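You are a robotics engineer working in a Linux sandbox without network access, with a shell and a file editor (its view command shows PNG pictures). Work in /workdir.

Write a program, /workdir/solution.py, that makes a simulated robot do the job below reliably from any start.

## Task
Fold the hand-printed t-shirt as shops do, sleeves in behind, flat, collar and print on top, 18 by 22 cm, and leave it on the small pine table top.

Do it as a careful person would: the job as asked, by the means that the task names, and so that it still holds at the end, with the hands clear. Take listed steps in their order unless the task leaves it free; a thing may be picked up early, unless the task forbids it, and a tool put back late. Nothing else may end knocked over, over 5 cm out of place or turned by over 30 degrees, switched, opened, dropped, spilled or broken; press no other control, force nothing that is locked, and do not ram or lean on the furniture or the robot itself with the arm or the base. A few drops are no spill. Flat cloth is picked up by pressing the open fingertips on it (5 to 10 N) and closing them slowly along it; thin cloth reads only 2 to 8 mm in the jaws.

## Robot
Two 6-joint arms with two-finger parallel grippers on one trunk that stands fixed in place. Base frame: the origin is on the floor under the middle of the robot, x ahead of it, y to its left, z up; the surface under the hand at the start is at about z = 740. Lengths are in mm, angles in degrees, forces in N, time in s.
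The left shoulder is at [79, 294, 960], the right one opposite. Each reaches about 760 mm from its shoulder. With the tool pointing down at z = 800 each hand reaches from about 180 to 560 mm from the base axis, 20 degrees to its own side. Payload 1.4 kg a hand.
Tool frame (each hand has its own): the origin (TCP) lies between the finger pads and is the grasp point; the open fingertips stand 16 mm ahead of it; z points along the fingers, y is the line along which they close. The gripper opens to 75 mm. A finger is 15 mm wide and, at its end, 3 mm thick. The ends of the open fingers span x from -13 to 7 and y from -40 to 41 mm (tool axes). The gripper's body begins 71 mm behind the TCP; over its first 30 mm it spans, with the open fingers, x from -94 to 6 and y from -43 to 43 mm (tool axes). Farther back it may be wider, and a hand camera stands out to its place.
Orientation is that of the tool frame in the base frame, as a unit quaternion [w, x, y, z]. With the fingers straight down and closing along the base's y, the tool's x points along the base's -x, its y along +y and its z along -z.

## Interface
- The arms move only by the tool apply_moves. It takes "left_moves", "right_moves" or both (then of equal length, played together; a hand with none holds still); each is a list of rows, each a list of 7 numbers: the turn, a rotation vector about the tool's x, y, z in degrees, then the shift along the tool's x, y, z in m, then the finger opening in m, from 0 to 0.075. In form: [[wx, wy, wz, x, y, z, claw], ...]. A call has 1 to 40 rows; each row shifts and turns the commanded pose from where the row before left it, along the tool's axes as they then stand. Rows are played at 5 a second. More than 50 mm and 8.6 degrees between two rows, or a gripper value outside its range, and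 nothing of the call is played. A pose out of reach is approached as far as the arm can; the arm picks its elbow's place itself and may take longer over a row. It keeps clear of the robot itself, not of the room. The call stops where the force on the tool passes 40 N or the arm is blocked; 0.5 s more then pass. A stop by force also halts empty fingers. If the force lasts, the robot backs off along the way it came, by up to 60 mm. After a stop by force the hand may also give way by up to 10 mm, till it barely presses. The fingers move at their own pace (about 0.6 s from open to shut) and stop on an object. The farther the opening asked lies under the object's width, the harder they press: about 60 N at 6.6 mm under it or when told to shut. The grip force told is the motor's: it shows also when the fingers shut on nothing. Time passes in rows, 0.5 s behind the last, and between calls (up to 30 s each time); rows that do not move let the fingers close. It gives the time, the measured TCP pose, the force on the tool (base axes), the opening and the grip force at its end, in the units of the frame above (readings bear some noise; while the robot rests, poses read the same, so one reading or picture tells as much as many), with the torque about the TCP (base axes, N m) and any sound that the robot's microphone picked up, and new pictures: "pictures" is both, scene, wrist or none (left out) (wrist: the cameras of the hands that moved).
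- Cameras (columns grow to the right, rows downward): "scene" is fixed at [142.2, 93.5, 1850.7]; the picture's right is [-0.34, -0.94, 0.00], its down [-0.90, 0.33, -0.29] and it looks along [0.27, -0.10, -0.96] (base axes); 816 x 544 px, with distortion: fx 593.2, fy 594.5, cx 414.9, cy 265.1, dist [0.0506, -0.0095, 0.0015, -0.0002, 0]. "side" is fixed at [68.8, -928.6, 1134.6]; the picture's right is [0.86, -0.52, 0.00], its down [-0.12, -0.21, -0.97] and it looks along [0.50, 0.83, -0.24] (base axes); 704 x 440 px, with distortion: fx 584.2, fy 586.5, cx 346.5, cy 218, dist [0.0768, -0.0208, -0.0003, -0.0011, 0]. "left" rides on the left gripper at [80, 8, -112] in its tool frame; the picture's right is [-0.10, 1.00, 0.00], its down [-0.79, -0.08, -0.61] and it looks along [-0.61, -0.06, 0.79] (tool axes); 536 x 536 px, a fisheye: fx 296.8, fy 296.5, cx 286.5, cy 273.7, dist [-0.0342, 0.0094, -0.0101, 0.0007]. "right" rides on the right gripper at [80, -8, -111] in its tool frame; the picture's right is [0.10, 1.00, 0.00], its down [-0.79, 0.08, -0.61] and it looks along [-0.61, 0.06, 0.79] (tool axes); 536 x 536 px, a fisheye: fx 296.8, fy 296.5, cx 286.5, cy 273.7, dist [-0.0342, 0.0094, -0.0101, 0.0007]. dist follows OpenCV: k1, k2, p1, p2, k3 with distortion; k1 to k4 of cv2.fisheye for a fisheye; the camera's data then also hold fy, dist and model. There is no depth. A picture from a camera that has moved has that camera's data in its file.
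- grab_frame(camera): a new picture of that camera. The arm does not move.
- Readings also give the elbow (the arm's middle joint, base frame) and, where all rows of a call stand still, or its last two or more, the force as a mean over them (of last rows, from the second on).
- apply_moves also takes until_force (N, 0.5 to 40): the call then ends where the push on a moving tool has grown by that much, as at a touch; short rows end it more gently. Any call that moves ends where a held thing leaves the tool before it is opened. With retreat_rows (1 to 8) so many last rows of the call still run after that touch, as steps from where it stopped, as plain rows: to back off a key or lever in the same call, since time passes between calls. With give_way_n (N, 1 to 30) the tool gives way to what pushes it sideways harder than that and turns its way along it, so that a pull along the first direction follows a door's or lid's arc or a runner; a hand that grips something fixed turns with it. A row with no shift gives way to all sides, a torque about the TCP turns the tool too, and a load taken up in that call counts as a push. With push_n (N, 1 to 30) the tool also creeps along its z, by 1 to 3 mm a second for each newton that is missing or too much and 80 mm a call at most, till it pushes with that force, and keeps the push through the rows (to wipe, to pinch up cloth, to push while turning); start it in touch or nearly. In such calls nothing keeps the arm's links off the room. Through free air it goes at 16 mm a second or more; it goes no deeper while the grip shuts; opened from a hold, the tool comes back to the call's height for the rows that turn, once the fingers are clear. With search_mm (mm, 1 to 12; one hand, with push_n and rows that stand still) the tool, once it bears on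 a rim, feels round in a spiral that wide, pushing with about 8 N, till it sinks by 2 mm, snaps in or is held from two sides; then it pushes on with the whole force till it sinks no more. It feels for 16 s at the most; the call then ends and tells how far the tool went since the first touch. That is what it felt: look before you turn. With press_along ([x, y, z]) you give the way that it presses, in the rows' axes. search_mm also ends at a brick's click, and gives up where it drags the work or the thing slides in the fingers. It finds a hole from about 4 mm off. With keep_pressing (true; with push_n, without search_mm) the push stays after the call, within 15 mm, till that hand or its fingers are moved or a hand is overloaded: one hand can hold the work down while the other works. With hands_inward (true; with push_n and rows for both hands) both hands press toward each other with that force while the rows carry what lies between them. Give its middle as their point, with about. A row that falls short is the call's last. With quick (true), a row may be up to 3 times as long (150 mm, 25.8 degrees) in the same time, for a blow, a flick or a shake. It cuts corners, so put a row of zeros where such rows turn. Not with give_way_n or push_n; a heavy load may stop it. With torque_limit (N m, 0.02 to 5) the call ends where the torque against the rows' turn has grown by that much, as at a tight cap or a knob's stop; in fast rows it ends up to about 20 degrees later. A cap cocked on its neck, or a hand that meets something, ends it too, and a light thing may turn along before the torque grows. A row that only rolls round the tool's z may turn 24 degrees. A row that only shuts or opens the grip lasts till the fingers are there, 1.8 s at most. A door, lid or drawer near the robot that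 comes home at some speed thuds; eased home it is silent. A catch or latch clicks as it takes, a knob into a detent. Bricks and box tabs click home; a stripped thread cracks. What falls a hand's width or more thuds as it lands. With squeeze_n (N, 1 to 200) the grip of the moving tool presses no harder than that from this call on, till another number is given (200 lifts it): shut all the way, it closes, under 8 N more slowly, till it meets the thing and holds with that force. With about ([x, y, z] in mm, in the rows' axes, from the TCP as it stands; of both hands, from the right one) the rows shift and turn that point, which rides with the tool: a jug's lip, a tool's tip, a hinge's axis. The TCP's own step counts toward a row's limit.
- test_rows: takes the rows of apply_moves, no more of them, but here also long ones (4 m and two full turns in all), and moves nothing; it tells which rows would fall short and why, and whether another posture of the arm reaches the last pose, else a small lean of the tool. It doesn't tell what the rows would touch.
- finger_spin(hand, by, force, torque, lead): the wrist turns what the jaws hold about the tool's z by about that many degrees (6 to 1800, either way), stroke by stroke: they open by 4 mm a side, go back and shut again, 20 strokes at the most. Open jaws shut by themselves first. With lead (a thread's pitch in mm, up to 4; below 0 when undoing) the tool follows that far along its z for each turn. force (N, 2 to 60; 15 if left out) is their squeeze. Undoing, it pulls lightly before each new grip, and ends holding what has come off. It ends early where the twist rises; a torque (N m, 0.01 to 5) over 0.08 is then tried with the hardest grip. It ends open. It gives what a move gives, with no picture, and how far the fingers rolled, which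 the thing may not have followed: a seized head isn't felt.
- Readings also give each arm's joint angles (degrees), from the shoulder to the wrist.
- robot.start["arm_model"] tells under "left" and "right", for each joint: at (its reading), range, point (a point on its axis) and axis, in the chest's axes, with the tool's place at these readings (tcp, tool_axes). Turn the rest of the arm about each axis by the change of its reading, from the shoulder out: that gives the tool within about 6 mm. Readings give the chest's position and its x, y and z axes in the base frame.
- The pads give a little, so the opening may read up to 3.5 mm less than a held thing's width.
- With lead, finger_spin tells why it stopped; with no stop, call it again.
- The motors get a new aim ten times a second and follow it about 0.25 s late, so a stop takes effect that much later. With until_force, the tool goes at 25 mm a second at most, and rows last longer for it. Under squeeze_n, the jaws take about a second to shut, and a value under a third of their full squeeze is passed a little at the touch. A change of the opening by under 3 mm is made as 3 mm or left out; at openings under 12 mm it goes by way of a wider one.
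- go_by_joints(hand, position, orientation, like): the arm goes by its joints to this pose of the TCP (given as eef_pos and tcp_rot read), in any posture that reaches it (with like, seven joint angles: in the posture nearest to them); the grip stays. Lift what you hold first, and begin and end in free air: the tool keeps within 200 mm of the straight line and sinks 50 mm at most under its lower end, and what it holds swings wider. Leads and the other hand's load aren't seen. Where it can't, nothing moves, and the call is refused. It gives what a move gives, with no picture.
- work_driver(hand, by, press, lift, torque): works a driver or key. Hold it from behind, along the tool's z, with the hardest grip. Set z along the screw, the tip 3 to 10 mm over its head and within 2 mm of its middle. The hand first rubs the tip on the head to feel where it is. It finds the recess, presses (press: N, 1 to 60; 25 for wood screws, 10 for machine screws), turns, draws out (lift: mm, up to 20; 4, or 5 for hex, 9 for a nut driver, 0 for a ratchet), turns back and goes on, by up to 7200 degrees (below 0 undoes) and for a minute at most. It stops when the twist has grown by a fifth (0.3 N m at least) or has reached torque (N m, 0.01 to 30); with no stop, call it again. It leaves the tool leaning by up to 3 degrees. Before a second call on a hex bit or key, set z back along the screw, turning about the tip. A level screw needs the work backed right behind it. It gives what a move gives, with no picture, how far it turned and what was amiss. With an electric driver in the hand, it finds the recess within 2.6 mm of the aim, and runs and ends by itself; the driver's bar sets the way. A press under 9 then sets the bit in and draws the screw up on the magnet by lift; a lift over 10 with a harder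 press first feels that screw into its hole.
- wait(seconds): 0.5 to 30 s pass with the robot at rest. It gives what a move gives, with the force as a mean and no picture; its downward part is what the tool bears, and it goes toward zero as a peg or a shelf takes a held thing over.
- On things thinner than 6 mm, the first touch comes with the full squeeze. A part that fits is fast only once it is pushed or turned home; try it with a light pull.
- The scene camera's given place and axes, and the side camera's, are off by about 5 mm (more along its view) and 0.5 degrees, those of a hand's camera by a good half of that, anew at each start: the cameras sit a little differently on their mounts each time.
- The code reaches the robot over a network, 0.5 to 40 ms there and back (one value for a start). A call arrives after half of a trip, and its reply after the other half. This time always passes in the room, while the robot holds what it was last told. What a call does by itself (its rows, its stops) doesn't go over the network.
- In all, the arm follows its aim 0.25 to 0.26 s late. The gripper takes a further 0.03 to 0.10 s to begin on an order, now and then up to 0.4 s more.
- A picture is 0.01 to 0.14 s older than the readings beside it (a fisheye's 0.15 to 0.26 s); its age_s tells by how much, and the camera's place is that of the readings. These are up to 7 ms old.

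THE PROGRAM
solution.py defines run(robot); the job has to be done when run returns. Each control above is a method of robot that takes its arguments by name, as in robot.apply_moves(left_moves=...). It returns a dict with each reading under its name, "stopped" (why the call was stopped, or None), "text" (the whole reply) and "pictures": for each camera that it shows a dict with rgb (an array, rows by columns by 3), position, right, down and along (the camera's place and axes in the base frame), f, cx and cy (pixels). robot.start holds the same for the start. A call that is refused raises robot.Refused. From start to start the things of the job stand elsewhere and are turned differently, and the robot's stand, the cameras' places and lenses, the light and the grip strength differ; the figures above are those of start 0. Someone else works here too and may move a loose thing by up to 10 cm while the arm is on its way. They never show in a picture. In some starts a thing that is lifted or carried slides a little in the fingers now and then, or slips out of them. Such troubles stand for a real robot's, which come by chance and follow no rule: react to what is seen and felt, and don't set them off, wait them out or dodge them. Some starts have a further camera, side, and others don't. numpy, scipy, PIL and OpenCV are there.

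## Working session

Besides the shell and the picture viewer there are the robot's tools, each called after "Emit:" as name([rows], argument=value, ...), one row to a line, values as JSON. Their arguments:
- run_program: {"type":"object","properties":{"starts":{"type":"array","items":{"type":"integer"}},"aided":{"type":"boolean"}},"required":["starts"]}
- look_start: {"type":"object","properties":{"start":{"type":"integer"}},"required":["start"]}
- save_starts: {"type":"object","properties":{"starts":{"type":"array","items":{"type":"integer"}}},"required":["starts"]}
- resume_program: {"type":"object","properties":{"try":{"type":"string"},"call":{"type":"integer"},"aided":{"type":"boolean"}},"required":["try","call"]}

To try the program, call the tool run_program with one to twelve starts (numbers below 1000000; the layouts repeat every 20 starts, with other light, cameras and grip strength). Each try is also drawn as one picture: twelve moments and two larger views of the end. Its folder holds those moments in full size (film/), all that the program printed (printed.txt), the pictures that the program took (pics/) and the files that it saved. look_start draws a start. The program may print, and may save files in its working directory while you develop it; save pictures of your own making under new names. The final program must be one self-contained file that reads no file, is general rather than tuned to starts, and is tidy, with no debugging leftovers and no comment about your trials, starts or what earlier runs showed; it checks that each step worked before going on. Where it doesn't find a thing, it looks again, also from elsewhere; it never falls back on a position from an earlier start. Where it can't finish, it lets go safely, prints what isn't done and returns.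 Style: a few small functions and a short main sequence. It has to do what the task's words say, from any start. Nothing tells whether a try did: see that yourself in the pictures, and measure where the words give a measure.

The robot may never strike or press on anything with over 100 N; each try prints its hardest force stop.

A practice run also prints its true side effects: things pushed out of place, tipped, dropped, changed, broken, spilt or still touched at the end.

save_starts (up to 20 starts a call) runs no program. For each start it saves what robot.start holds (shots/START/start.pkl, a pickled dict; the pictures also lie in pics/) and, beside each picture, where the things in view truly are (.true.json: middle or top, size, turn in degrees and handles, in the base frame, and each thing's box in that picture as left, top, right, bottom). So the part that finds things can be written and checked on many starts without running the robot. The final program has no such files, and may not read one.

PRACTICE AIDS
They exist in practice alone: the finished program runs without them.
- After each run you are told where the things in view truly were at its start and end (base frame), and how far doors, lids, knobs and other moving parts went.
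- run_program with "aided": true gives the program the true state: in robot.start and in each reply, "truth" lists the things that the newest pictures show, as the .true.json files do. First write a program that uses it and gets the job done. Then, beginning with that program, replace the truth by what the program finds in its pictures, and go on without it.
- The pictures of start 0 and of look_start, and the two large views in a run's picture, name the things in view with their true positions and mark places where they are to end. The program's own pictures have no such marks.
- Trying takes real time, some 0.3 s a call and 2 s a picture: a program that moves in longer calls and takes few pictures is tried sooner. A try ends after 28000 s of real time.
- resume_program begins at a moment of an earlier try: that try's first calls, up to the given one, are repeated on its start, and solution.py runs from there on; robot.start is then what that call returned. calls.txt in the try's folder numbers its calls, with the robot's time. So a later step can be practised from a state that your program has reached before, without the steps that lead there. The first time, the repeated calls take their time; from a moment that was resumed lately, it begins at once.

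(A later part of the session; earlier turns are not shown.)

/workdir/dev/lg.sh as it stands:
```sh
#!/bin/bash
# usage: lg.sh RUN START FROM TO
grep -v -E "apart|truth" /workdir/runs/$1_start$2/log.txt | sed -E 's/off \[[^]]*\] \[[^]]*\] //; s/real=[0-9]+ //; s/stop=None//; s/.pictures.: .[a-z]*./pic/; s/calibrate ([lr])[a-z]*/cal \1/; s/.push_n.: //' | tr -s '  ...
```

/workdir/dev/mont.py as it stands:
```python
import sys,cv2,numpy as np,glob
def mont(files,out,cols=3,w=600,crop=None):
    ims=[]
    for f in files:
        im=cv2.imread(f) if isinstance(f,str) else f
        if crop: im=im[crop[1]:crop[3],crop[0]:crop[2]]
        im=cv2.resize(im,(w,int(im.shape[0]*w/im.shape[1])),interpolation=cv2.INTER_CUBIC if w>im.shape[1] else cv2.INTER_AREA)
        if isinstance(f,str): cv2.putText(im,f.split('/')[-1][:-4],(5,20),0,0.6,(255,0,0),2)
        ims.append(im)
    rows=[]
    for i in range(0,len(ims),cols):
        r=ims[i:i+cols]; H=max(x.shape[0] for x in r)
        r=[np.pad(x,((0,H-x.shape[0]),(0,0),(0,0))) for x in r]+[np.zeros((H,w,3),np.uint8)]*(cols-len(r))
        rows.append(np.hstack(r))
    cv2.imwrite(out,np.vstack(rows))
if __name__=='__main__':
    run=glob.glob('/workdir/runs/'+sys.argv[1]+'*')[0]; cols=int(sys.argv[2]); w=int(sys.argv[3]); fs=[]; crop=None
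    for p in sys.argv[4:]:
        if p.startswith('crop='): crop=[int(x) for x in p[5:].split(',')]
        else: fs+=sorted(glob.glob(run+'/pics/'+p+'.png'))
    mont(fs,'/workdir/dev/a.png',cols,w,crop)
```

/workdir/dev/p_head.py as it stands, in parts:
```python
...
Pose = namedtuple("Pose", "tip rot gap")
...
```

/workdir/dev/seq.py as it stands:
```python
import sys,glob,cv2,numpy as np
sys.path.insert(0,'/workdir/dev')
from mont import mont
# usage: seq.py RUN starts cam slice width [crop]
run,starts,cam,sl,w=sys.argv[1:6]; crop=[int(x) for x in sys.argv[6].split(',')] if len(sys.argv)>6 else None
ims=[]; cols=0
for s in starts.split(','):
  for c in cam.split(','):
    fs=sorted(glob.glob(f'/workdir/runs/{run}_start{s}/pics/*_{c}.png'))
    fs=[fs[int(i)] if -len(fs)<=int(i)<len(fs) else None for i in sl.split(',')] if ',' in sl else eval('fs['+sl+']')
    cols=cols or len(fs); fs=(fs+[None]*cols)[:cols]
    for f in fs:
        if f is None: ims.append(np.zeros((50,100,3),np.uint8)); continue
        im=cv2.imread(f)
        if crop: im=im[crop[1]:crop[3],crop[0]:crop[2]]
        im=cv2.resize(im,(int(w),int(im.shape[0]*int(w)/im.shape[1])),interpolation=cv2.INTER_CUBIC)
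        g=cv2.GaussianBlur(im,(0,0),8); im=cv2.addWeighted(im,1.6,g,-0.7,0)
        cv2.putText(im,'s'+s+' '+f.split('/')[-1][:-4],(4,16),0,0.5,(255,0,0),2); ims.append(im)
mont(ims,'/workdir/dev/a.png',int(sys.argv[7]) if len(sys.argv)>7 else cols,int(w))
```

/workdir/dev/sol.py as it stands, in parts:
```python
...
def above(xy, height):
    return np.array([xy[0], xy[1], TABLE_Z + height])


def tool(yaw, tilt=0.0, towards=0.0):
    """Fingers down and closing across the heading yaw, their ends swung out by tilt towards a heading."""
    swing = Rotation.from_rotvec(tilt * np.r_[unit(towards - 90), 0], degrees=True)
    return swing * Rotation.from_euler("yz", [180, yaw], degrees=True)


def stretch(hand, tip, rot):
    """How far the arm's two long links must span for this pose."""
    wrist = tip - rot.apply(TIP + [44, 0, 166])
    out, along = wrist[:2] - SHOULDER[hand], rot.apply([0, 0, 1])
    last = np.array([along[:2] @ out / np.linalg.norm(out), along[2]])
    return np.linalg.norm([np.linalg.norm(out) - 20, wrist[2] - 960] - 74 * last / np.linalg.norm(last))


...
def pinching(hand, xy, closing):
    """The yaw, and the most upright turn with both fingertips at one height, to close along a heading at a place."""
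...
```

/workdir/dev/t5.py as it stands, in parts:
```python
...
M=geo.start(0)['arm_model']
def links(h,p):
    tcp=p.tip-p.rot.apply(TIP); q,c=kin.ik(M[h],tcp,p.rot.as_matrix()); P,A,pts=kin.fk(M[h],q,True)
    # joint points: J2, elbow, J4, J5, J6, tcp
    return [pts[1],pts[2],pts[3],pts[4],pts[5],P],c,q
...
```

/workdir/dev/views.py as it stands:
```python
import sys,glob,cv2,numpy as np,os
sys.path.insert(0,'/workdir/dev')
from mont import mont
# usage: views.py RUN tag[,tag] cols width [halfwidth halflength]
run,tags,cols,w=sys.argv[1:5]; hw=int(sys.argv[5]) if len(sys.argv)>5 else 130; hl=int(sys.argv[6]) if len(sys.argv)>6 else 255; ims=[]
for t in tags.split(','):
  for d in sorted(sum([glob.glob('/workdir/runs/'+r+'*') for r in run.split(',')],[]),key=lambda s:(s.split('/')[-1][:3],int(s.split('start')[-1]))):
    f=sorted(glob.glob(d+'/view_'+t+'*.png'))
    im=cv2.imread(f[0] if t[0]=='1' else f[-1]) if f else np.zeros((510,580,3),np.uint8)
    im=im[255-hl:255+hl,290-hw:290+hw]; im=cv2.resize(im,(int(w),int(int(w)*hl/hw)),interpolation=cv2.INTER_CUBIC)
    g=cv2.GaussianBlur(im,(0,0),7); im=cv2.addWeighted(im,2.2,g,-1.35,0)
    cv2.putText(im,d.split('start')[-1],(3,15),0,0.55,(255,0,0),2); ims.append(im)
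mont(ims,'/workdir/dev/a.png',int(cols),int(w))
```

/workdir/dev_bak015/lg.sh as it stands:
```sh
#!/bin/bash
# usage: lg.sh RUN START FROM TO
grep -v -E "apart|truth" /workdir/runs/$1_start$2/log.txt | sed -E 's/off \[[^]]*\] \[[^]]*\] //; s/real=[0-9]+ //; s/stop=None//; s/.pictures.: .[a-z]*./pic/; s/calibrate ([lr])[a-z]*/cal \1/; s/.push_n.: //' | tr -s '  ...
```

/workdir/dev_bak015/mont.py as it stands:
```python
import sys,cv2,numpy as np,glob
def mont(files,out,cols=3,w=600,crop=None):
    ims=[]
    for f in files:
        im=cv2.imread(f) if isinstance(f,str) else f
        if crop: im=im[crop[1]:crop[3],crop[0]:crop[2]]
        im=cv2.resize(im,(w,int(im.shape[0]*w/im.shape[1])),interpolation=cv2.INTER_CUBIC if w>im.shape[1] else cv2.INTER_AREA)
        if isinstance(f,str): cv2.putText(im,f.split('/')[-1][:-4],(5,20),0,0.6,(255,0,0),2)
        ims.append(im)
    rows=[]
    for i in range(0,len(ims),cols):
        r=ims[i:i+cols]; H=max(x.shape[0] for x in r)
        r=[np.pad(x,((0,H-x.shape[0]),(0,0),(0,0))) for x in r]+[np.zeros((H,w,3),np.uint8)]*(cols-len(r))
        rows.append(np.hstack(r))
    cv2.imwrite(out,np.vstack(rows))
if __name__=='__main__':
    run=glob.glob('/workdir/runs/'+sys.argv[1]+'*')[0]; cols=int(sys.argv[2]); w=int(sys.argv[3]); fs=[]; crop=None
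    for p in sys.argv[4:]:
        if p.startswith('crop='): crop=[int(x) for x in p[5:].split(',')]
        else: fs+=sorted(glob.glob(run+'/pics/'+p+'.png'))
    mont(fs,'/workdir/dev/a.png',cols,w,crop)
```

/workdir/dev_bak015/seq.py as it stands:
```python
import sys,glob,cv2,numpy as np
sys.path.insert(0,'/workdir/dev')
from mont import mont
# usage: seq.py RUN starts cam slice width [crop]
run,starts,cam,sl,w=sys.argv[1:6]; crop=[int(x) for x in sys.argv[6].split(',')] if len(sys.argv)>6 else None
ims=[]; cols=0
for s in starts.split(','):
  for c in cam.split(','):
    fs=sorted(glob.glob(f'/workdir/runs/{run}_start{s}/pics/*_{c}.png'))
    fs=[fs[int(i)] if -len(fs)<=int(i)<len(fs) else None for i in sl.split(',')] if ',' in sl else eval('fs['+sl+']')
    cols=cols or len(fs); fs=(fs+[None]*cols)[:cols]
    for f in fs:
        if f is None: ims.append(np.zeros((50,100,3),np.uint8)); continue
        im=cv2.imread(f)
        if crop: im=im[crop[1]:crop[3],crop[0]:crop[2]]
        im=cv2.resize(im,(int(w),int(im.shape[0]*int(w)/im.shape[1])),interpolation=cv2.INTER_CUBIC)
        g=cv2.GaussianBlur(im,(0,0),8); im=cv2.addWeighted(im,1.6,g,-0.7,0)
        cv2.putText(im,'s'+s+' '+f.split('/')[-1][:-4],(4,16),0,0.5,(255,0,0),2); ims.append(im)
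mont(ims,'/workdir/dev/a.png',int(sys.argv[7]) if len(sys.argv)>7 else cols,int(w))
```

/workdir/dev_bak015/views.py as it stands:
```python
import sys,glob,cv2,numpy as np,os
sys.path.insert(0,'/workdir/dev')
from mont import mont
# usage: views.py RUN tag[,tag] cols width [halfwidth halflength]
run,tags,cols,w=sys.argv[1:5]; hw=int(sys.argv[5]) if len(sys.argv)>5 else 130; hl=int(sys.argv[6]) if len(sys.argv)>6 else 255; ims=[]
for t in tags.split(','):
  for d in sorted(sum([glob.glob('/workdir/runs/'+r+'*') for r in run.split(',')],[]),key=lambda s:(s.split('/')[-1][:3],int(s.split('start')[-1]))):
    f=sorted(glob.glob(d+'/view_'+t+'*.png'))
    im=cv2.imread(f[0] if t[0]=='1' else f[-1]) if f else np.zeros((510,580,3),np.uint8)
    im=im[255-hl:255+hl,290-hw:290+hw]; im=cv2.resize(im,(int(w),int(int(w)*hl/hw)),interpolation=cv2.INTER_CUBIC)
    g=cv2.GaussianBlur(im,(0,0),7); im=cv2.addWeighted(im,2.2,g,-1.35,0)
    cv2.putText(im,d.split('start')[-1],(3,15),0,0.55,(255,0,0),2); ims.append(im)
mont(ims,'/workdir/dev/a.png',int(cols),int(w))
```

View /workdir/dev/a.png

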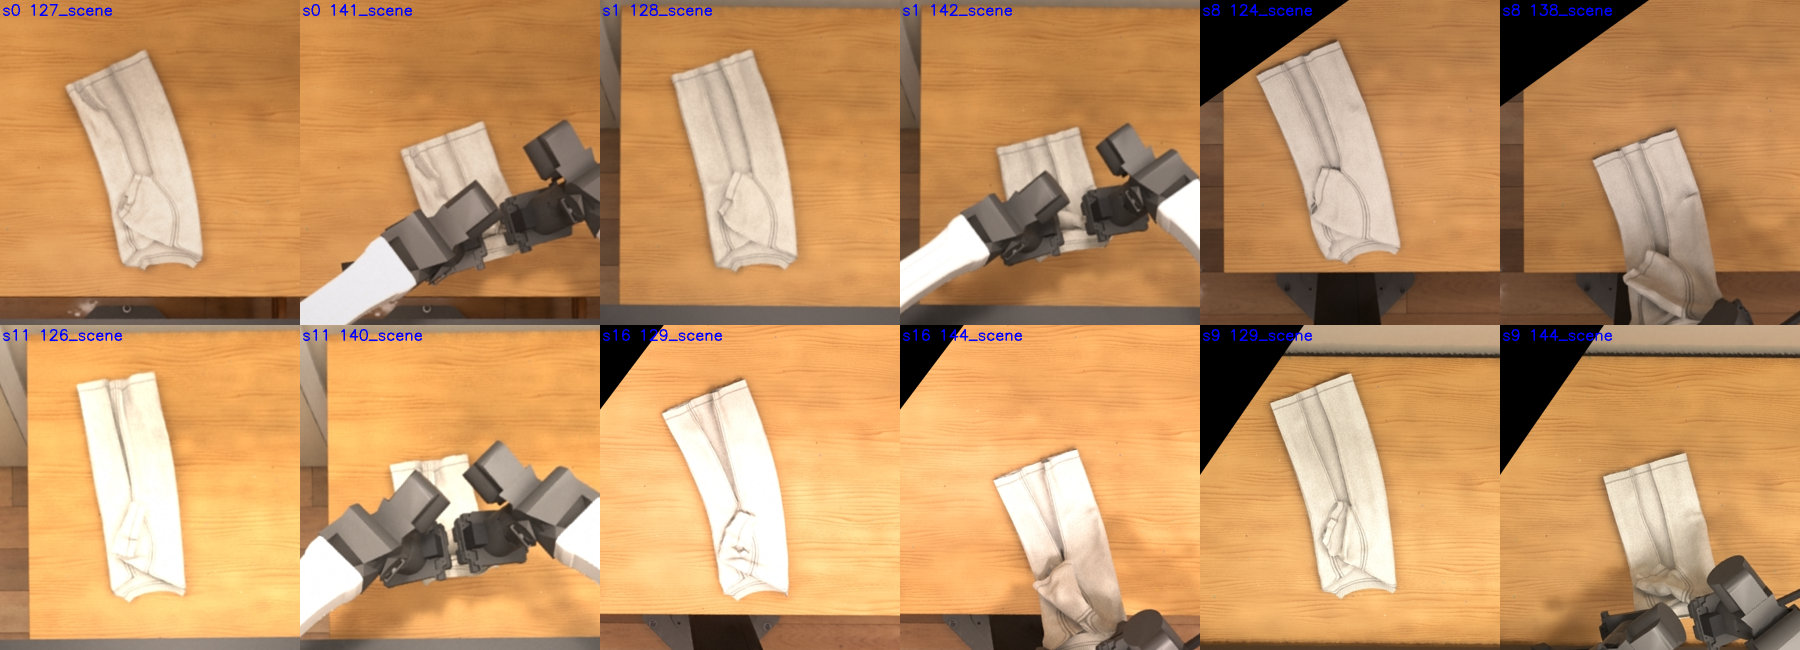

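```bash
cd /workdir; for s in 9 11 16 14; do echo s$s; n=$(grep -B12 "^   crease" runs/016_start$s/log.txt | grep -oE "^\[[0-9]+" | tr -d '[' | tail -1); dev/lg.sh 016 $s $((n)) $((n+13)) 200 | cut -c1-210; done; python3 dev/views.py 016 2_ 6 300 150
```

```text
s9
50 t=91.8 {7.5}   l tip [474.2 74.2 740.5] F [1.1, 0.0, 7.9] gap 4.1  r tip [ 548.8 -223.1 740.4] F [0.8, -0.1, 7.4] gap 2.6  GAPS [4.1, 2.6]  crease [74.3 84.7] pushed [10.7 12.3]
51 t=94.2 {}   l tip [422.5 82. 795.3] F [3.0, -1.5, -0.6] gap 4.1  r tip [ 409.3 -220.6 856. ] F [1.9, 0.9, 0.2] gap 2.6
52 t=95.8 {}   l tip [385.5 81.8 767.1] F [3.6, -1.8, 0.4] gap 4.1  r tip [ 340.1 -217.3 769.8] F [0.5, 0.3, 1.3] gap 2.6
53 t=96.7 {}   l tip [384.7 81.6 766.7] F [1.7, -0.4, -0.4] gap 4.1  r tip [ 339.8 -217.4 769.5] F [0.0, 0.4, 0.6] gap 2.6
54 t=98.2 {}   l tip [383.9 81.1 766.6] F [1.5, 0.0, 0.2] gap 65.1  r tip [ 339.6 -217.7 768.4] F [0.8, -0.4, 1.0] gap 64.8
55 t=99.2 {}   l tip [380.9 84.2 791.4] F [0.1, 0.3, -0.9] gap 65.1  r tip [ 336.6 -219.6 790.6] F [0.6, -0.2, -1.8] gap 64.8
56 t=100.3 {}   l tip [406.8 70.1 775.3] F [-0.8, -0.5, 1.8] gap 0.0  r tip [ 372.2 -223.7 778. ] F [-0.5, 0.8, 0.9] gap 0.0
57 t=101.2 {}   l tip [405.3 71.1 762.5] F [-0.1, -0.8, 0.5] gap 0.0  r tip [ 372.4 -226.4 769.2] F [0.1, 0.8, 0.8] gap 0.0  sweepz [22.5 29.2]
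58 t=102.1 {}   l tip [406.7 72.1 751.8] F [-0.5, -0.5, 0.1] gap 0.0  r tip [ 371.1 -226.3 759.2] F [-0.1, 0.2, 1.2] gap 0.0  sweepz [11.8 19.2]
59 t=103.1 {}   l tip [387.3 76. 744.7] F [2.4, -0.6, 1.0] gap 0.0  r tip [ 338.6 -228.4 753.1] F [1.5, -0.5, -0.4] gap 0.0  sweepz [ 4.7 13.1]
60 t=104.0 {}   l tip [361.7 75.3 749.2] F [1.3, -0.7, -1.2] gap 0.0  r tip [ 306.3 -224.3 759.6] F [2.7, -0.3, 0.2] gap 0.0  sweepz [ 9.2 19.6]
61 t=105.1 {}   l tip [338.3 72.9 753.1] F [1.1, -0.5, -0.5] gap 0.0  r tip [ 263.6 -223.2 759.3] F [0.5, 0.1, -0.3] gap 0.0  sweepz [13.1 19.3]
62 t=106.2 {}   l tip [353. 73. 784.4] F [0.2, -0.4, -0.1] gap 0.0  r tip [ 280. -225.2 791.9] F [0.3, -0.9, -1.6] gap 0.0
63 t=107.4 {}   l tip [350.2 75.7 837.5] F [0.1, -0.5, -1.3] gap 0.0  r tip [ 277. -226. 836.9] F [-0.3, 0.4, -0.2] gap 0.0 look [330. 111.5] -94.3 stray 11.0 [171, 167, 163, 155, 148] slide [np.float
s11
48 t=91.2 {7.5}   l tip [490.5 73.6 741.1] F [2.8, -1.0, 8.7] gap 2.2  r tip [ 539.7 -233.3 740.2] F [1.8, -0.5, 7.8] gap 2.6  GAPS [2.2, 2.6]  crease [77.5 87.6] pushed [15.6 -2.3]
49 t=93.7 {}   l tip [437.4 78.9 792. ] F [3.0, -1.5, -1.0] gap 1.9  r tip [ 404.1 -223.2 855.8] F [2.4, 0.7, -0.3] gap 2.6
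50 t=95.2 {}   l tip [399. 80.2 762.1] F [-0.4, -0.3, 0.2] gap 1.9  r tip [ 336.8 -222.4 767.6] F [0.6, -0.9, 1.4] gap 2.6
51 t=96.2 {}   l tip [398.8 80.1 762.1] F [0.5, 0.1, -0.4] gap 1.9  r tip [ 336.8 -222.4 767.6] F [-1.4, -0.5, 0.2] gap 2.6
52 t=97.9 {}   l tip [397. 80.6 762.3] F [-0.8, 0.4, 0.0] gap 65.1  r tip [ 335.9 -222. 767.2] F [0.4, -0.5, 0.6] gap 64.8
53 t=99.0 {}   l tip [392.5 83.7 788.2] F [0.5, 0.1, -1.3] gap 65.1  r tip [ 337.3 -222.9 788.6] F [0.6, 0.4, -1.4] gap 64.8
54 t=100.1 {}   l tip [418.5 66.8 773.5] F [-0.7, 1.3, 0.7] gap 0.0  r tip [ 374.5 -231.4 776. ] F [0.1, 0.2, -0.4] gap 0.0
55 t=101.0 {}   l tip [417.8 69.6 762. ] F [0.1, 0.0, 0.9] gap 0.0  r tip [ 369. -231.4 768.3] F [1.1, 0.4, -0.4] gap 0.0  sweepz [22. 28.3]
56 t=102.0 {}   l tip [419.6 70.6 751.5] F [-0.6, 0.6, 0.0] gap 0.0  r tip [ 366.8 -232.2 758.7] F [0.9, -0.5, 0.4] gap 0.0  sweepz [11.5 18.7]
57 t=103.0 {}   l tip [401.4 75. 745.2] F [2.5, -0.4, 0.0] gap 0.0  r tip [ 331.7 -229.5 753.7] F [1.4, 0.0, 0.1] gap 0.0  sweepz [ 5.2 13.7]
58 t=103.9 {}   l tip [377.3 75.8 749.5] F [2.1, -0.9, -0.3] gap 0.0  r tip [ 298.5 -230.4 758.3] F [2.1, -0.7, -1.5] gap 0.0  sweepz [ 9.5 18.3]
59 t=105.0 {}   l tip [355. 71.9 752.4] F [1.3, -1.0, 0.1] gap 0.0  r tip [ 253.9 -227.9 759.3] F [0.5, 0.2, -1.0] gap 0.0  sweepz [12.4 19.3]
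60 t=106.3 {}   l tip [369.2 72.2 781.6] F [-0.1, -0.5, -1.1] gap 0.0  r tip [ 268.1 -227.5 791. ] F [-0.1, 0.4, -0.6] gap 0.0
61 t=107.5 {}   l tip [365.7 73.7 834.7] F [-1.0, 0.4, -1.8] gap 0.0  r tip [ 268.8 -230.4 831.8] F [-0.3, 0.1, 0.0] gap 0.0 look [333.8 111.2] -87.5 stray 5.9 [153, 157, 162, 156, 152] slide [np.floa
s16
50 t=93.3 {7.5}   l tip [485.2 73.8 741.6] F [1.0, -0.9, 7.6] gap 4.0  r tip [ 532.8 -223. 740.3] F [1.5, -1.1, 8.5] gap 2.5  GAPS [4.0, 2.5]  crease [69.6 86.6] pushed [13.2 -9.6]
51 t=95.7 {}   l tip [427.2 81.3 797.4] F [2.5, -1.1, -0.5] gap 4.0  r tip [ 401.8 -214.3 850.9] F [2.9, 0.4, -0.4] gap 2.5
52 t=97.2 {}   l tip [385.2 82. 765.4] F [1.8, -0.7, -0.2] gap 4.0  r tip [ 337.2 -212.5 763.7] F [-0.3, 0.4, 1.6] gap 2.5
53 t=98.1 {}   l tip [385.1 82. 765.5] F [1.0, -1.5, 0.0] gap 4.0  r tip [ 337.1 -212.6 763.6] F [-0.1, -1.0, 1.5] gap 2.5
54 t=99.7 {}   l tip [383.6 82.9 764.6] F [1.1, 0.0, -0.6] gap 64.4  r tip [ 334.9 -212.7 761.9] F [-0.6, 0.4, 0.7] gap 65.2
55 t=100.6 {}   l tip [378.6 86.3 788. ] F [1.2, -0.2, -0.5] gap 64.4  r tip [ 338. -212. 786.9] F [0.8, -0.3, -0.6] gap 65.2
56 t=101.8 {}   l tip [404.1 69.4 773.6] F [0.1, -1.6, -0.1] gap 0.0  r tip [ 373.8 -217.9 774.1] F [0.7, -0.2, 0.6] gap 0.0
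57 t=102.7 {}   l tip [403.8 75.2 760.3] F [-2.2, 1.8, -0.8] gap 0.0  r tip [ 366.7 -223.5 766.3] F [-0.2, 0.2, 0.4] gap 0.0  sweepz [20.3 26.3]
58 t=103.6 {}   l tip [402.7 76.4 750.9] F [-1.6, 1.1, -0.3] gap 0.0  r tip [ 368.5 -223.1 761.2] F [0.1, 0.2, -0.2] gap 0.0  sweepz [10.9 21.2]
59 t=104.5 {}   l tip [389.9 75.1 746.8] F [2.0, -1.5, 0.4] gap 0.0  r tip [ 332.9 -225.8 753.6] F [1.4, 1.1, 0.1] gap 0.0  sweepz [ 6.8 13.6]
60 t=105.5 {}   l tip [364.7 74.1 751.3] F [2.1, -0.9, 0.2] gap 0.0  r tip [ 297.1 -224.5 758. ] F [2.5, -1.1, 0.2] gap 0.0  sweepz [11.3 18. ]
61 t=106.6 {}   l tip [340.6 75.3 752.6] F [1.3, -1.8, -0.1] gap 0.0  r tip [ 254.1 -221. 757.8] F [1.4, -0.3, -0.7] gap 0.0  sweepz [12.6 17.8]
62 t=107.8 {}   l tip [354.2 76.1 784.5] F [-0.3, 1.2, -0.4] gap 0.0  r tip [ 267.9 -221.3 792.9] F [-0.4, 0.2, 0.0] gap 0.0
63 t=108.9 {}   l tip [350.3 78.9 835.5] F [-0.6, 0.3, -1.1] gap 0.0  r tip [ 269.6 -221.1 830.3] F [-0.5, -0.1, -0.8] gap 0.0 look [318.7 111.8] -85.0 stray 13.8 [162, 159, 154, 146, 134] slide [np.f
s14
46 t=88.9 {7.5}   l tip [477.8 78.4 740.5] F [0.6, -0.2, 8.3] gap 4.3  r tip [ 553.5 -223.7 741.2] F [1.3, 0.0, 8.5] gap 3.0  GAPS [4.3, 3.0]  crease [81.3 85.1] pushed [ 9.1 14.2]
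47 t=91.1 {}   l tip [430.6 81.5 786.7] F [1.3, -1.2, -0.5] gap 4.2  r tip [ 414.8 -219.9 857.8] F [2.1, 0.4, 0.5] gap 3.0
48 t=92.6 {}   l tip [398.1 84.4 757.5] F [1.4, -1.9, -1.1] gap 4.2  r tip [ 345.7 -214.6 768.7] F [0.1, 0.0, 1.0] gap 3.0
49 t=93.5 {}   l tip [398.1 84.5 757.5] F [1.9, -1.9, -0.2] gap 4.2  r tip [ 345.7 -214.7 768.7] F [-0.2, -0.6, 0.4] gap 3.0
50 t=95.1 {}   l tip [396.5 85.2 757.6] F [1.2, -1.1, -1.3] gap 65.3  r tip [ 345.3 -215.3 767.9] F [-0.3, -0.9, 0.4] gap 64.9
51 t=96.1 {}   l tip [391.3 89.9 787.2] F [-1.9, 0.7, -1.1] gap 65.3  r tip [ 343.5 -214.8 787.6] F [0.9, 0.0, -0.9] gap 64.9
52 t=97.2 {}   l tip [420.2 71.9 772.8] F [0.3, -0.5, 0.9] gap 0.0  r tip [ 379.9 -223.3 776. ] F [-0.4, 0.6, 0.5] gap 0.0
53 t=98.1 {}   l tip [419.3 72.2 764.3] F [0.2, -0.7, 0.3] gap 0.0  r tip [ 376.8 -226.2 769.8] F [-0.2, -0.9, 0.7] gap 0.0  sweepz [24.3 29.8]
54 t=99.1 {}   l tip [417.5 73.6 750. ] F [-1.5, 1.0, 1.5] gap 0.0  r tip [ 378.2 -226.5 757.8] F [0.8, 1.1, 0.5] gap 0.0  sweepz [10. 17.8]
55 t=100.0 {}   l tip [401. 75.9 745.3] F [2.2, -0.8, -1.3] gap 0.0  r tip [ 341.8 -228.8 754.3] F [2.5, 0.4, 0.5] gap 0.0  sweepz [ 5.3 14.3]
56 t=100.9 {}   l tip [374.8 75.2 750.7] F [3.2, -1.0, -0.3] gap 0.0  r tip [ 309.9 -225.4 760.6] F [1.7, 0.9, -0.9] gap 0.0  sweepz [10.7 20.6]
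57 t=102.1 {}   l tip [353.3 74.1 752.4] F [0.8, 0.0, -0.7] gap 0.0  r tip [ 270. -224. 759.5] F [1.2, -0.5, -0.6] gap 0.0  sweepz [12.4 19.5]
58 t=103.3 {}   l tip [368.1 76. 780.6] F [-0.7, -0.5, -1.1] gap 0.0  r tip [ 285.1 -224. 790.8] F [0.7, 0.3, -0.1] gap 0.0
59 t=104.4 {}   l tip [364.7 78.6 833.3] F [-0.2, 0.9, -0.9] gap 0.0  r tip [ 282.3 -223.8 834.6] F [0.8, -0.9, -0.6] gap 0.0 look [336.8 114.9] -89.3 stray 4.3 [172, 182, 182, 180, 176] slide [np.flo
```

View /workdir/dev/a.png

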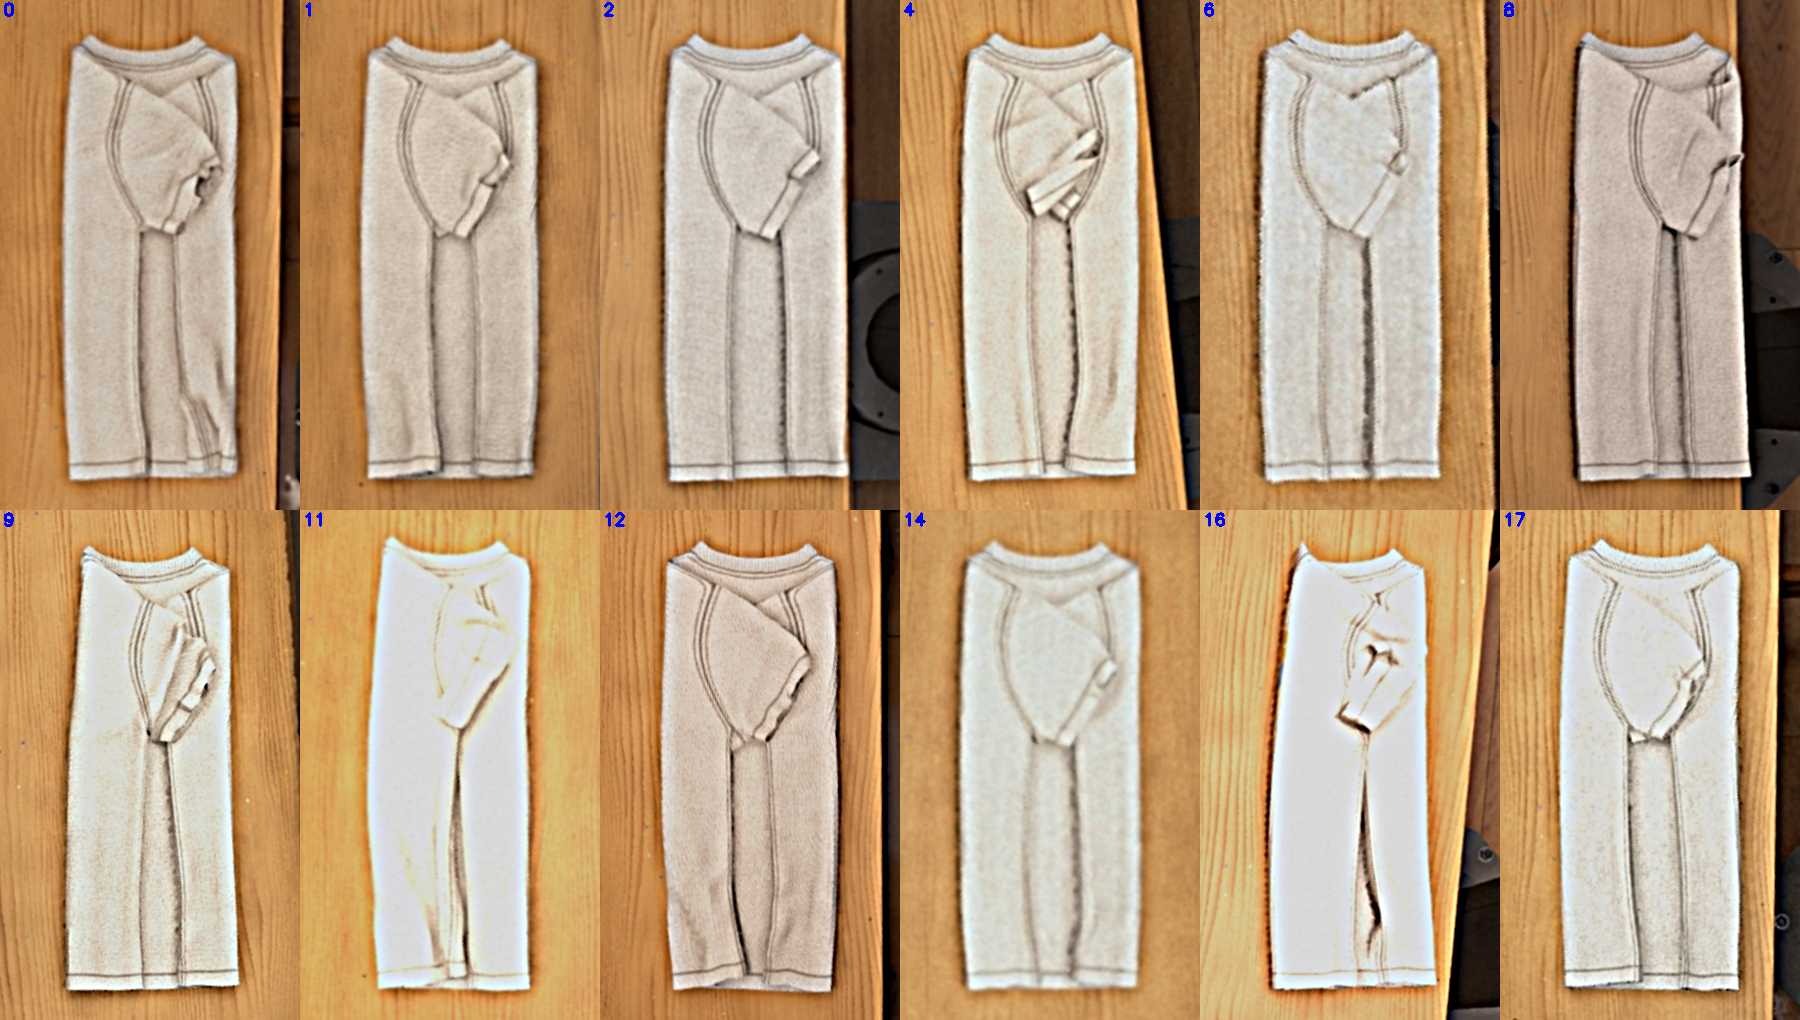

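```bash
cd /workdir; ls runs/016_start9/pics/*_right.png | xargs -n1 basename | tr '\n' ' '; python3 dev/seq.py 016 9,11,16,8,14,2 right 8:13 360 90,20,480,330
```

```text
000_right.png 007_right.png 024_right.png 030_right.png 034_right.png 041_right.png 051_right.png 059_right.png 076_right.png 083_right.png 087_right.png 094_right.png 104_right.png 112_right.png 131_right.png 137_right.png 141_right.png 168_right.png 
```

View /workdir/dev/a.png

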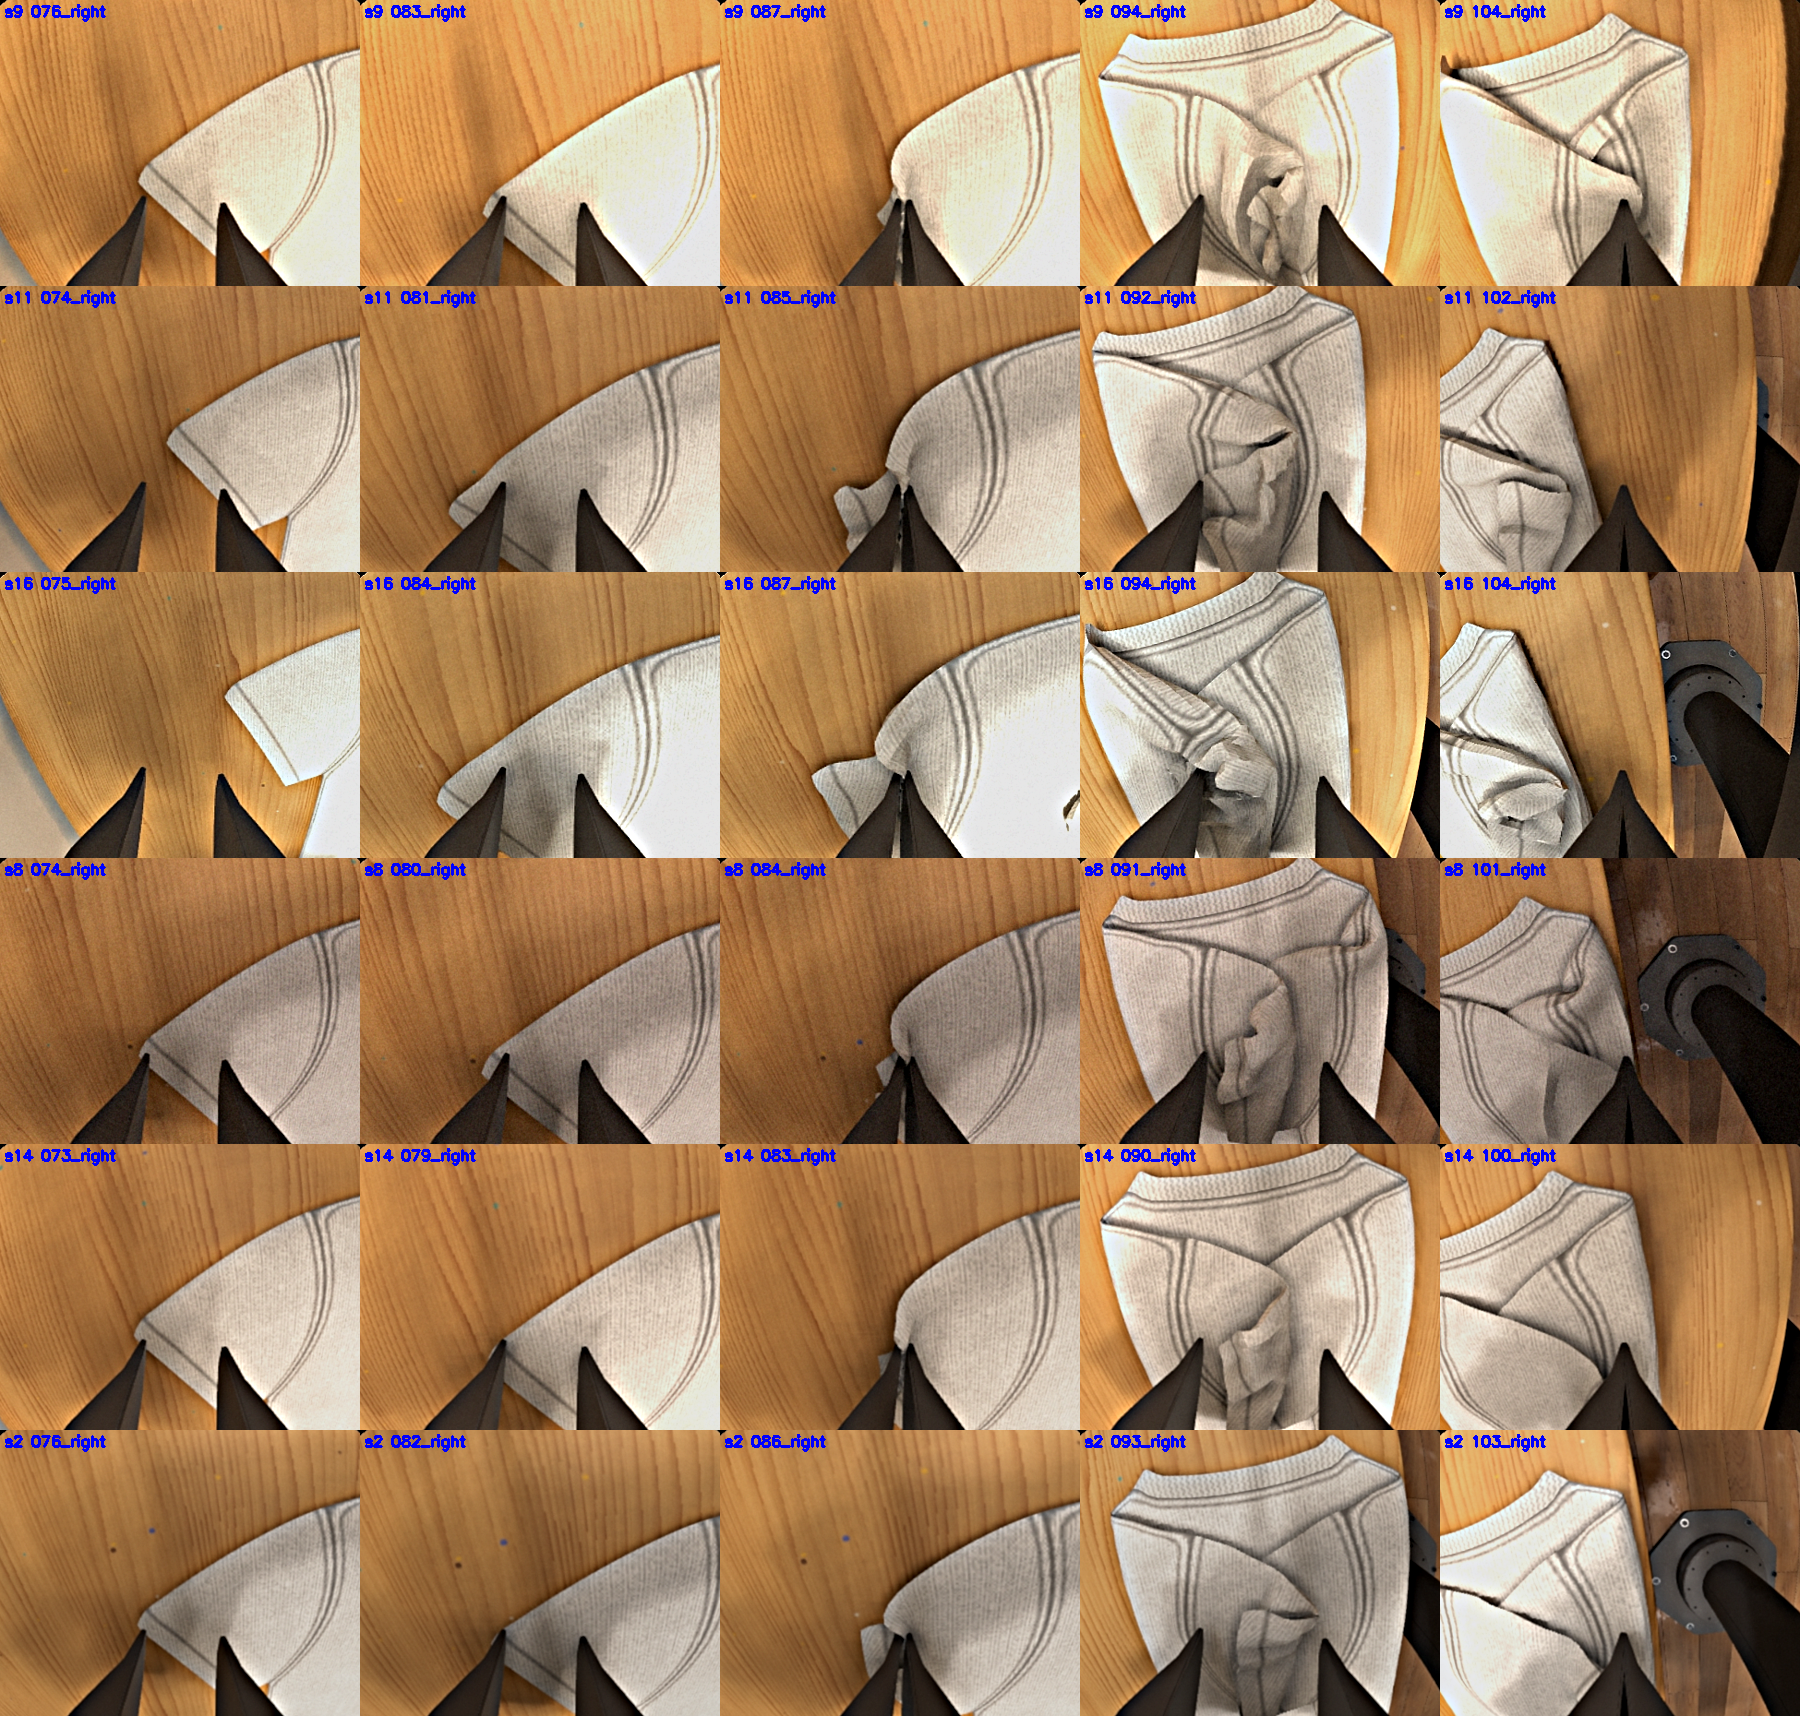

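```bash
cd /workdir; for s in 16 11; do n=$(grep -B12 "^   crease" runs/016_start$s/log.txt | grep -oE "^\[[0-9]+" | tr -d '[' | tail -1); awk -v a="[$((n-8))]" -v b="[$n]" '$1==a{p=1} $1==b{p=0} p' runs/016_start$s/log.txt | grep -v "^      l" | cut -c1-260; echo; done; grep -h TEXT runs/016*/log.txt | sed -E 's/[0-9.]+/N/g' | sort | uniq -c | sort -n | cut -c1-250
```

```text
[42] t=82.1 real=1000 {} stop=None
   TEXT ['right hand out of reach, approached as far as the arm can: row 18 (row 18: joint 4 at its end (1 is at the shoulder); short by 28.0 mm and 7.0 degrees)']
      r tip [ 535.4 -243.6  839.2] off [-26.5 -20.3  -0.8] [-0.5  1.8 -7.5] F [4.6, 0.9, 0.1] gap 40.0
[43] t=83.8 real=1004 {'pictures': 'wrist'} stop=None
      r tip [ 580.8 -220.7  797.6] off [18.9  2.7 27.6] [ 1.1 -5.5 -0. ] F [-0.2, -0.3, 1.3] gap 40.0
bare 0.9
calibrate left [  9.6   7.  -10.4   3.5  -0.3  -2.1] 261
calibrate right [27.5 15.2  1.8  0.8 -6.  -1.3] 169
[44] t=85.7 real=1021 {} stop=None
      r tip [ 593.  -215.8  763.6] off [50.  10.3 51.2] [  1.8 -11.    0.2] F [-2.0, 1.3, 12.8] gap 40.0
[45] t=86.8 real=1042 {'push_n': 7.5} stop=None
      r tip [ 591.3 -215.6  776.3] off [48.3 10.5 63.9] [  1.7 -11.    0.3] F [-0.4, -0.1, 14.5] gap 40.0
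[46] t=87.9 real=1064 {'push_n': 7.5} stop=None
      r tip [ 554.5 -222.6  750. ] off [  8.7   3.3 -15.1] [ 0.4 -2.7  0.3] F [-5.0, -0.1, 6.8] gap 40.0
[47] t=89.0 real=1081 {'push_n': 7.5} stop=None
      r tip [ 552.5 -222.8  743.6] off [8.1 3.2 4.5] [ 0.3 -1.8  0.2] F [-4.6, -0.7, 6.5] gap 40.0
[48] t=90.2 real=1098 {'push_n': 7.5} stop=None
      r tip [ 552.5 -223.1  743.6] off [ 8.4  2.9 10.8] [ 0.2 -1.9  0.3] F [-3.7, -0.6, 7.3] gap 40.0
[49] t=91.3 real=1117 {'push_n': 7.5, 'pictures': 'wrist'} stop=None
      r tip [ 552.5 -223.   743.5] off [ 8.4  3.  10.7] [ 0.2 -1.9  0.3] F [-4.2, -1.2, 7.8] gap 40.0
calibrate left [ 8.3  6.2 -9.8  3.6 -0.3 -2.2] 198
   miss left [-2.1 -4.3 -7.5]
calibrate right [ 10.1  13.5 -10.2   1.   -5.8  -1.2] 213
   miss right [-26.9  -1.6  -8.5]

[40] t=73.3 real=850 {} stop=None
      r tip [ 276.2 -283.7  852.6] off [-1.2 -1.1 -2.4] [-0.7  0.3  0. ] F [-1.1, -0.5, -1.2] gap 0.0
look [342.4 111.3] -91.9 stray 2.8 [91, 89, 88, 86, 87]
[41] t=81.5 real=862 {} stop=None
   TEXT ['right hand out of reach, approached as far as the arm can: row 18 (row 18: joint 4 at its end (1 is at the shoulder); short by 19.0 mm and 5.0 degrees)']
      r tip [ 543.2 -247.8  840.4] off [-18.1 -13.6   0.4] [-0.5  1.2 -5.2] F [0.4, 1.1, -0.1] gap 40.0
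[42] t=83.0 real=868 {'pictures': 'wrist'} stop=None
      r tip [ 567.8 -233.   774.1] off [6.5 1.3 4.1] [ 0.2 -1.3  0.2] F [2.8, 0.1, 0.7] gap 40.0
bare 0.0
calibrate left [ 6.7  2.4 -5.3  2.9  0.1 -0.2] 268
calibrate right [22.7 -1.1  3.1  0.4 -5.   0.7] 156
[43] t=84.6 real=884 {} stop=None
      r tip [ 581.8 -228.8  762.6] off [26.9  6.7 26.6] [ 1.3 -6.4  1. ] F [2.6, 1.2, 6.4] gap 40.0
[44] t=85.8 real=909 {'push_n': 7.5} stop=None
      r tip [ 566.6 -231.8  758.5] off [11.8  3.7 22.5] [ 0.6 -3.2  0.8] F [-5.8, -0.7, 4.2] gap 40.0
[45] t=86.9 real=943 {'push_n': 7.5} stop=None
      r tip [ 558.4 -233.6  744.9] off [ 3.1  1.9 -2.8] [ 0.1 -1.1  0.7] F [-5.0, -0.6, 3.2] gap 40.0
[46] t=88.0 real=972 {'push_n': 7.5} stop=None
      r tip [ 558.4 -233.5  744.7] off [ 3.6  2.1 10.5] [ 0.2 -1.   0.7] F [-2.7, -0.5, 4.8] gap 40.0
[47] t=89.2 real=1003 {'push_n': 7.5, 'pictures': 'wrist'} stop=None
      r tip [ 558.6 -233.4  744.6] off [ 3.9  2.2 10.6] [ 0.2 -1.   0.6] F [-3.1, -0.3, 6.7] gap 40.0
calibrate left [ 6.7  2.2 -4.   2.8 -0.  -0.7] 244
   miss left [-2.  -0.7 -2.3]
calibrate right [ 6.9 -3.9 -5.9  0.4 -4.5 -0.1] 208
   miss right [-18.9  -2.   -4.3]

      2    TEXT ['left hand out of reach, approached as far as the arm can: row N (row N: the arm would meet the other arm; short by N mm and N degrees)']
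      3    TEXT ["right hand out of reach, approached as far as the arm can: row N (row N: the arm can't take that pose from this posture; short by N mm and N degrees)"]
      3    TEXT ['right hand out of reach, approached as far as the arm can: row N (row N: the arm would meet the other arm; short by N mm and N degrees)']
      4    TEXT ['right hand out of reach, approached as far as the arm can: row N (row N: joint N at its end (N is at the shoulder); short by N mm and N degrees)']
```

```bash
cd /workdir; cat > dev/t11.py <<'E'
import sys; sys.path.insert(0,'/workdir/dev')
from t5 import *
print([ (i,M['right']['range'][i]) for i in kin.J])
for xy,cl in (((562,-223),-167),((578,-240),-167)):
  for tilt in (10,14,18,22,26,30):
    yaw=13
    out=[]
    for h in (0,30,100):
        p=Pose(above(xy,h),tool(yaw,tilt,yaw),0); L,c,q=links('right',p); out.append('h%d s%.0f c%.0f q%s'%(h,stretch('right',p.tip,p.rot),c,np.round(q[1:4])))
    print(xy,tilt,out)
  print(pinching('right',np.array(xy),cl)[1].apply([0,0,1]))
E
python3 dev/t11.py; for s in 0 1 2 4 6 8 9 11 12 14 16 17; do echo -n "$s "; grep "^calibrate right" runs/016_start$s/log.txt | sed -n 5p | tr '\n' ' ';  grep "^calibrate left" runs/016_start$s/log.txt | sed -n 5p; done
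```

```text
[(0, [-148.0, 173.0]), (1, [-88.0, 118.0]), (3, [2.0, 175.0]), (4, [-88.0, 88.0]), (5, [2.0, 178.0]), (6, [-118.0, 118.0])]
(562, -223) 10 ['h0 s485 c0 q[66. 54. 51.]', 'h30 s489 c0 q[63. 51. 55.]', 'h100 s503 c0 q[61. 39. 69.]']
(562, -223) 14 ['h0 s467 c0 q[61. 64. 41.]', 'h30 s471 c0 q[58. 62. 46.]', 'h100 s486 c0 q[54. 53. 59.]']
(562, -223) 18 ['h0 s449 c0 q[57. 73. 33.]', 'h30 s453 c0 q[54. 71. 37.]', 'h100 s468 c0 q[49. 64. 50.]']
(562, -223) 22 ['h0 s431 c0 q[53. 80. 25.]', 'h30 s435 c0 q[50. 79. 29.]', 'h100 s450 c0 q[44. 72. 41.]']
(562, -223) 26 ['h0 s414 c0 q[50. 87. 17.]', 'h30 s417 c0 q[47. 86. 21.]', 'h100 s432 c0 q[40. 80. 34.]']
(562, -223) 30 ['h0 s396 c0 q[48. 94.  9.]', 'h30 s399 c0 q[44. 93. 13.]', 'h100 s414 c0 q[37. 87. 26.]']
[ 0. -0. -1.]
(578, -240) 10 ['h0 s499 c0 q[71. 43. 56.]', 'h30 s502 c0 q[69. 41. 61.]', 'h100 s517 c0 q[74. 14. 82.]']
(578, -240) 14 ['h0 s481 c0 q[65. 56. 45.]', 'h30 s484 c0 q[62. 54. 50.]', 'h100 s499 c0 q[59. 43. 63.]']
(578, -240) 18 ['h0 s463 c0 q[60. 66. 36.]', 'h30 s466 c0 q[57. 65. 41.]', 'h100 s481 c0 q[53. 56. 53.]']
(578, -240) 22 ['h0 s445 c0 q[56. 75. 27.]', 'h30 s448 c0 q[53. 73. 32.]', 'h100 s463 c0 q[48. 66. 44.]']
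(578, -240) 26 ['h0 s428 c0 q[53. 82. 19.]', 'h30 s431 c0 q[50. 81. 24.]', 'h100 s445 c0 q[44. 75. 36.]']
(578, -240) 30 ['h0 s410 c0 q[50. 89. 11.]', 'h30 s413 c0 q[47. 88. 16.]', 'h100 s427 c0 q[40. 82. 28.]']
[ 0.1 -0.3 -1. ]
0 calibrate right [-4.  14.4 -6.  -1.3  3.2  1.1] 182 calibrate left [ -1.5  14.1 -12.2   0.9   0.6   0.5] 242
1 calibrate right [ 5.5 10.9 -6.5 -0.6 -1.  -2.6] 188 calibrate left [12.5 15.7 -2.9  1.6 -2.7  0.5] 250
2 calibrate right [-0.1 -6.6 -4.5 -1.1  4.   2. ] 190 calibrate left [ 7.  -2.7  0.5 -0.  -0.2 -5.4] 161
4 calibrate right [ 5.3  2.6  2.6 -0.6 -2.2  1.9] 184 calibrate left [-2.5 -0.8 -6.2 -3.  -2.3  5.7] 303
6 calibrate right [ -9.5 -11.4  -2.    1.2   2.1   0.5] 189 calibrate left [-5.8 13.1 -9.4  2.1  1.9  2.1] 284
8 calibrate right [-6.3 -4.3 -2.9 -0.1  3.9  3.5] 175 calibrate left [-10.7   6.9  -1.8  -0.2  -0.8   4.4] 234
9 calibrate right [ 6.7 -3.   1.3 -1.3 -0.4 -0.2] 180 calibrate left [  9.  -11.8 -14.   -0.2  -4.2   0.6] 308
11 calibrate right [22.7 -1.1  3.1  0.4 -5.   0.7] 156 calibrate left [ 6.7  2.4 -5.3  2.9  0.1 -0.2] 268
12 calibrate right [ 1.7  5.3  4.8 -0.6  0.1 -1.3] 175 calibrate left [  4.9   6.3 -12.5   0.8  -0.8  -1.9] 186
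14 calibrate right [-3.9  2.4 -3.  -1.9  2.9  0. ] 202 calibrate left [ 3.4  5.  -8.7 -1.5 -0.4 -2.7] 290
16 calibrate right [27.5 15.2  1.8  0.8 -6.  -1.3] 169 calibrate left [  9.6   7.  -10.4   3.5  -0.3  -2.1] 261
17 calibrate right [ 2.1 -9.8  1.2  1.7 -0.4 -0.1] 213 calibrate left [ 2.3 -3.5 -6.1 -0.6 -0.3  2.9] 292
```

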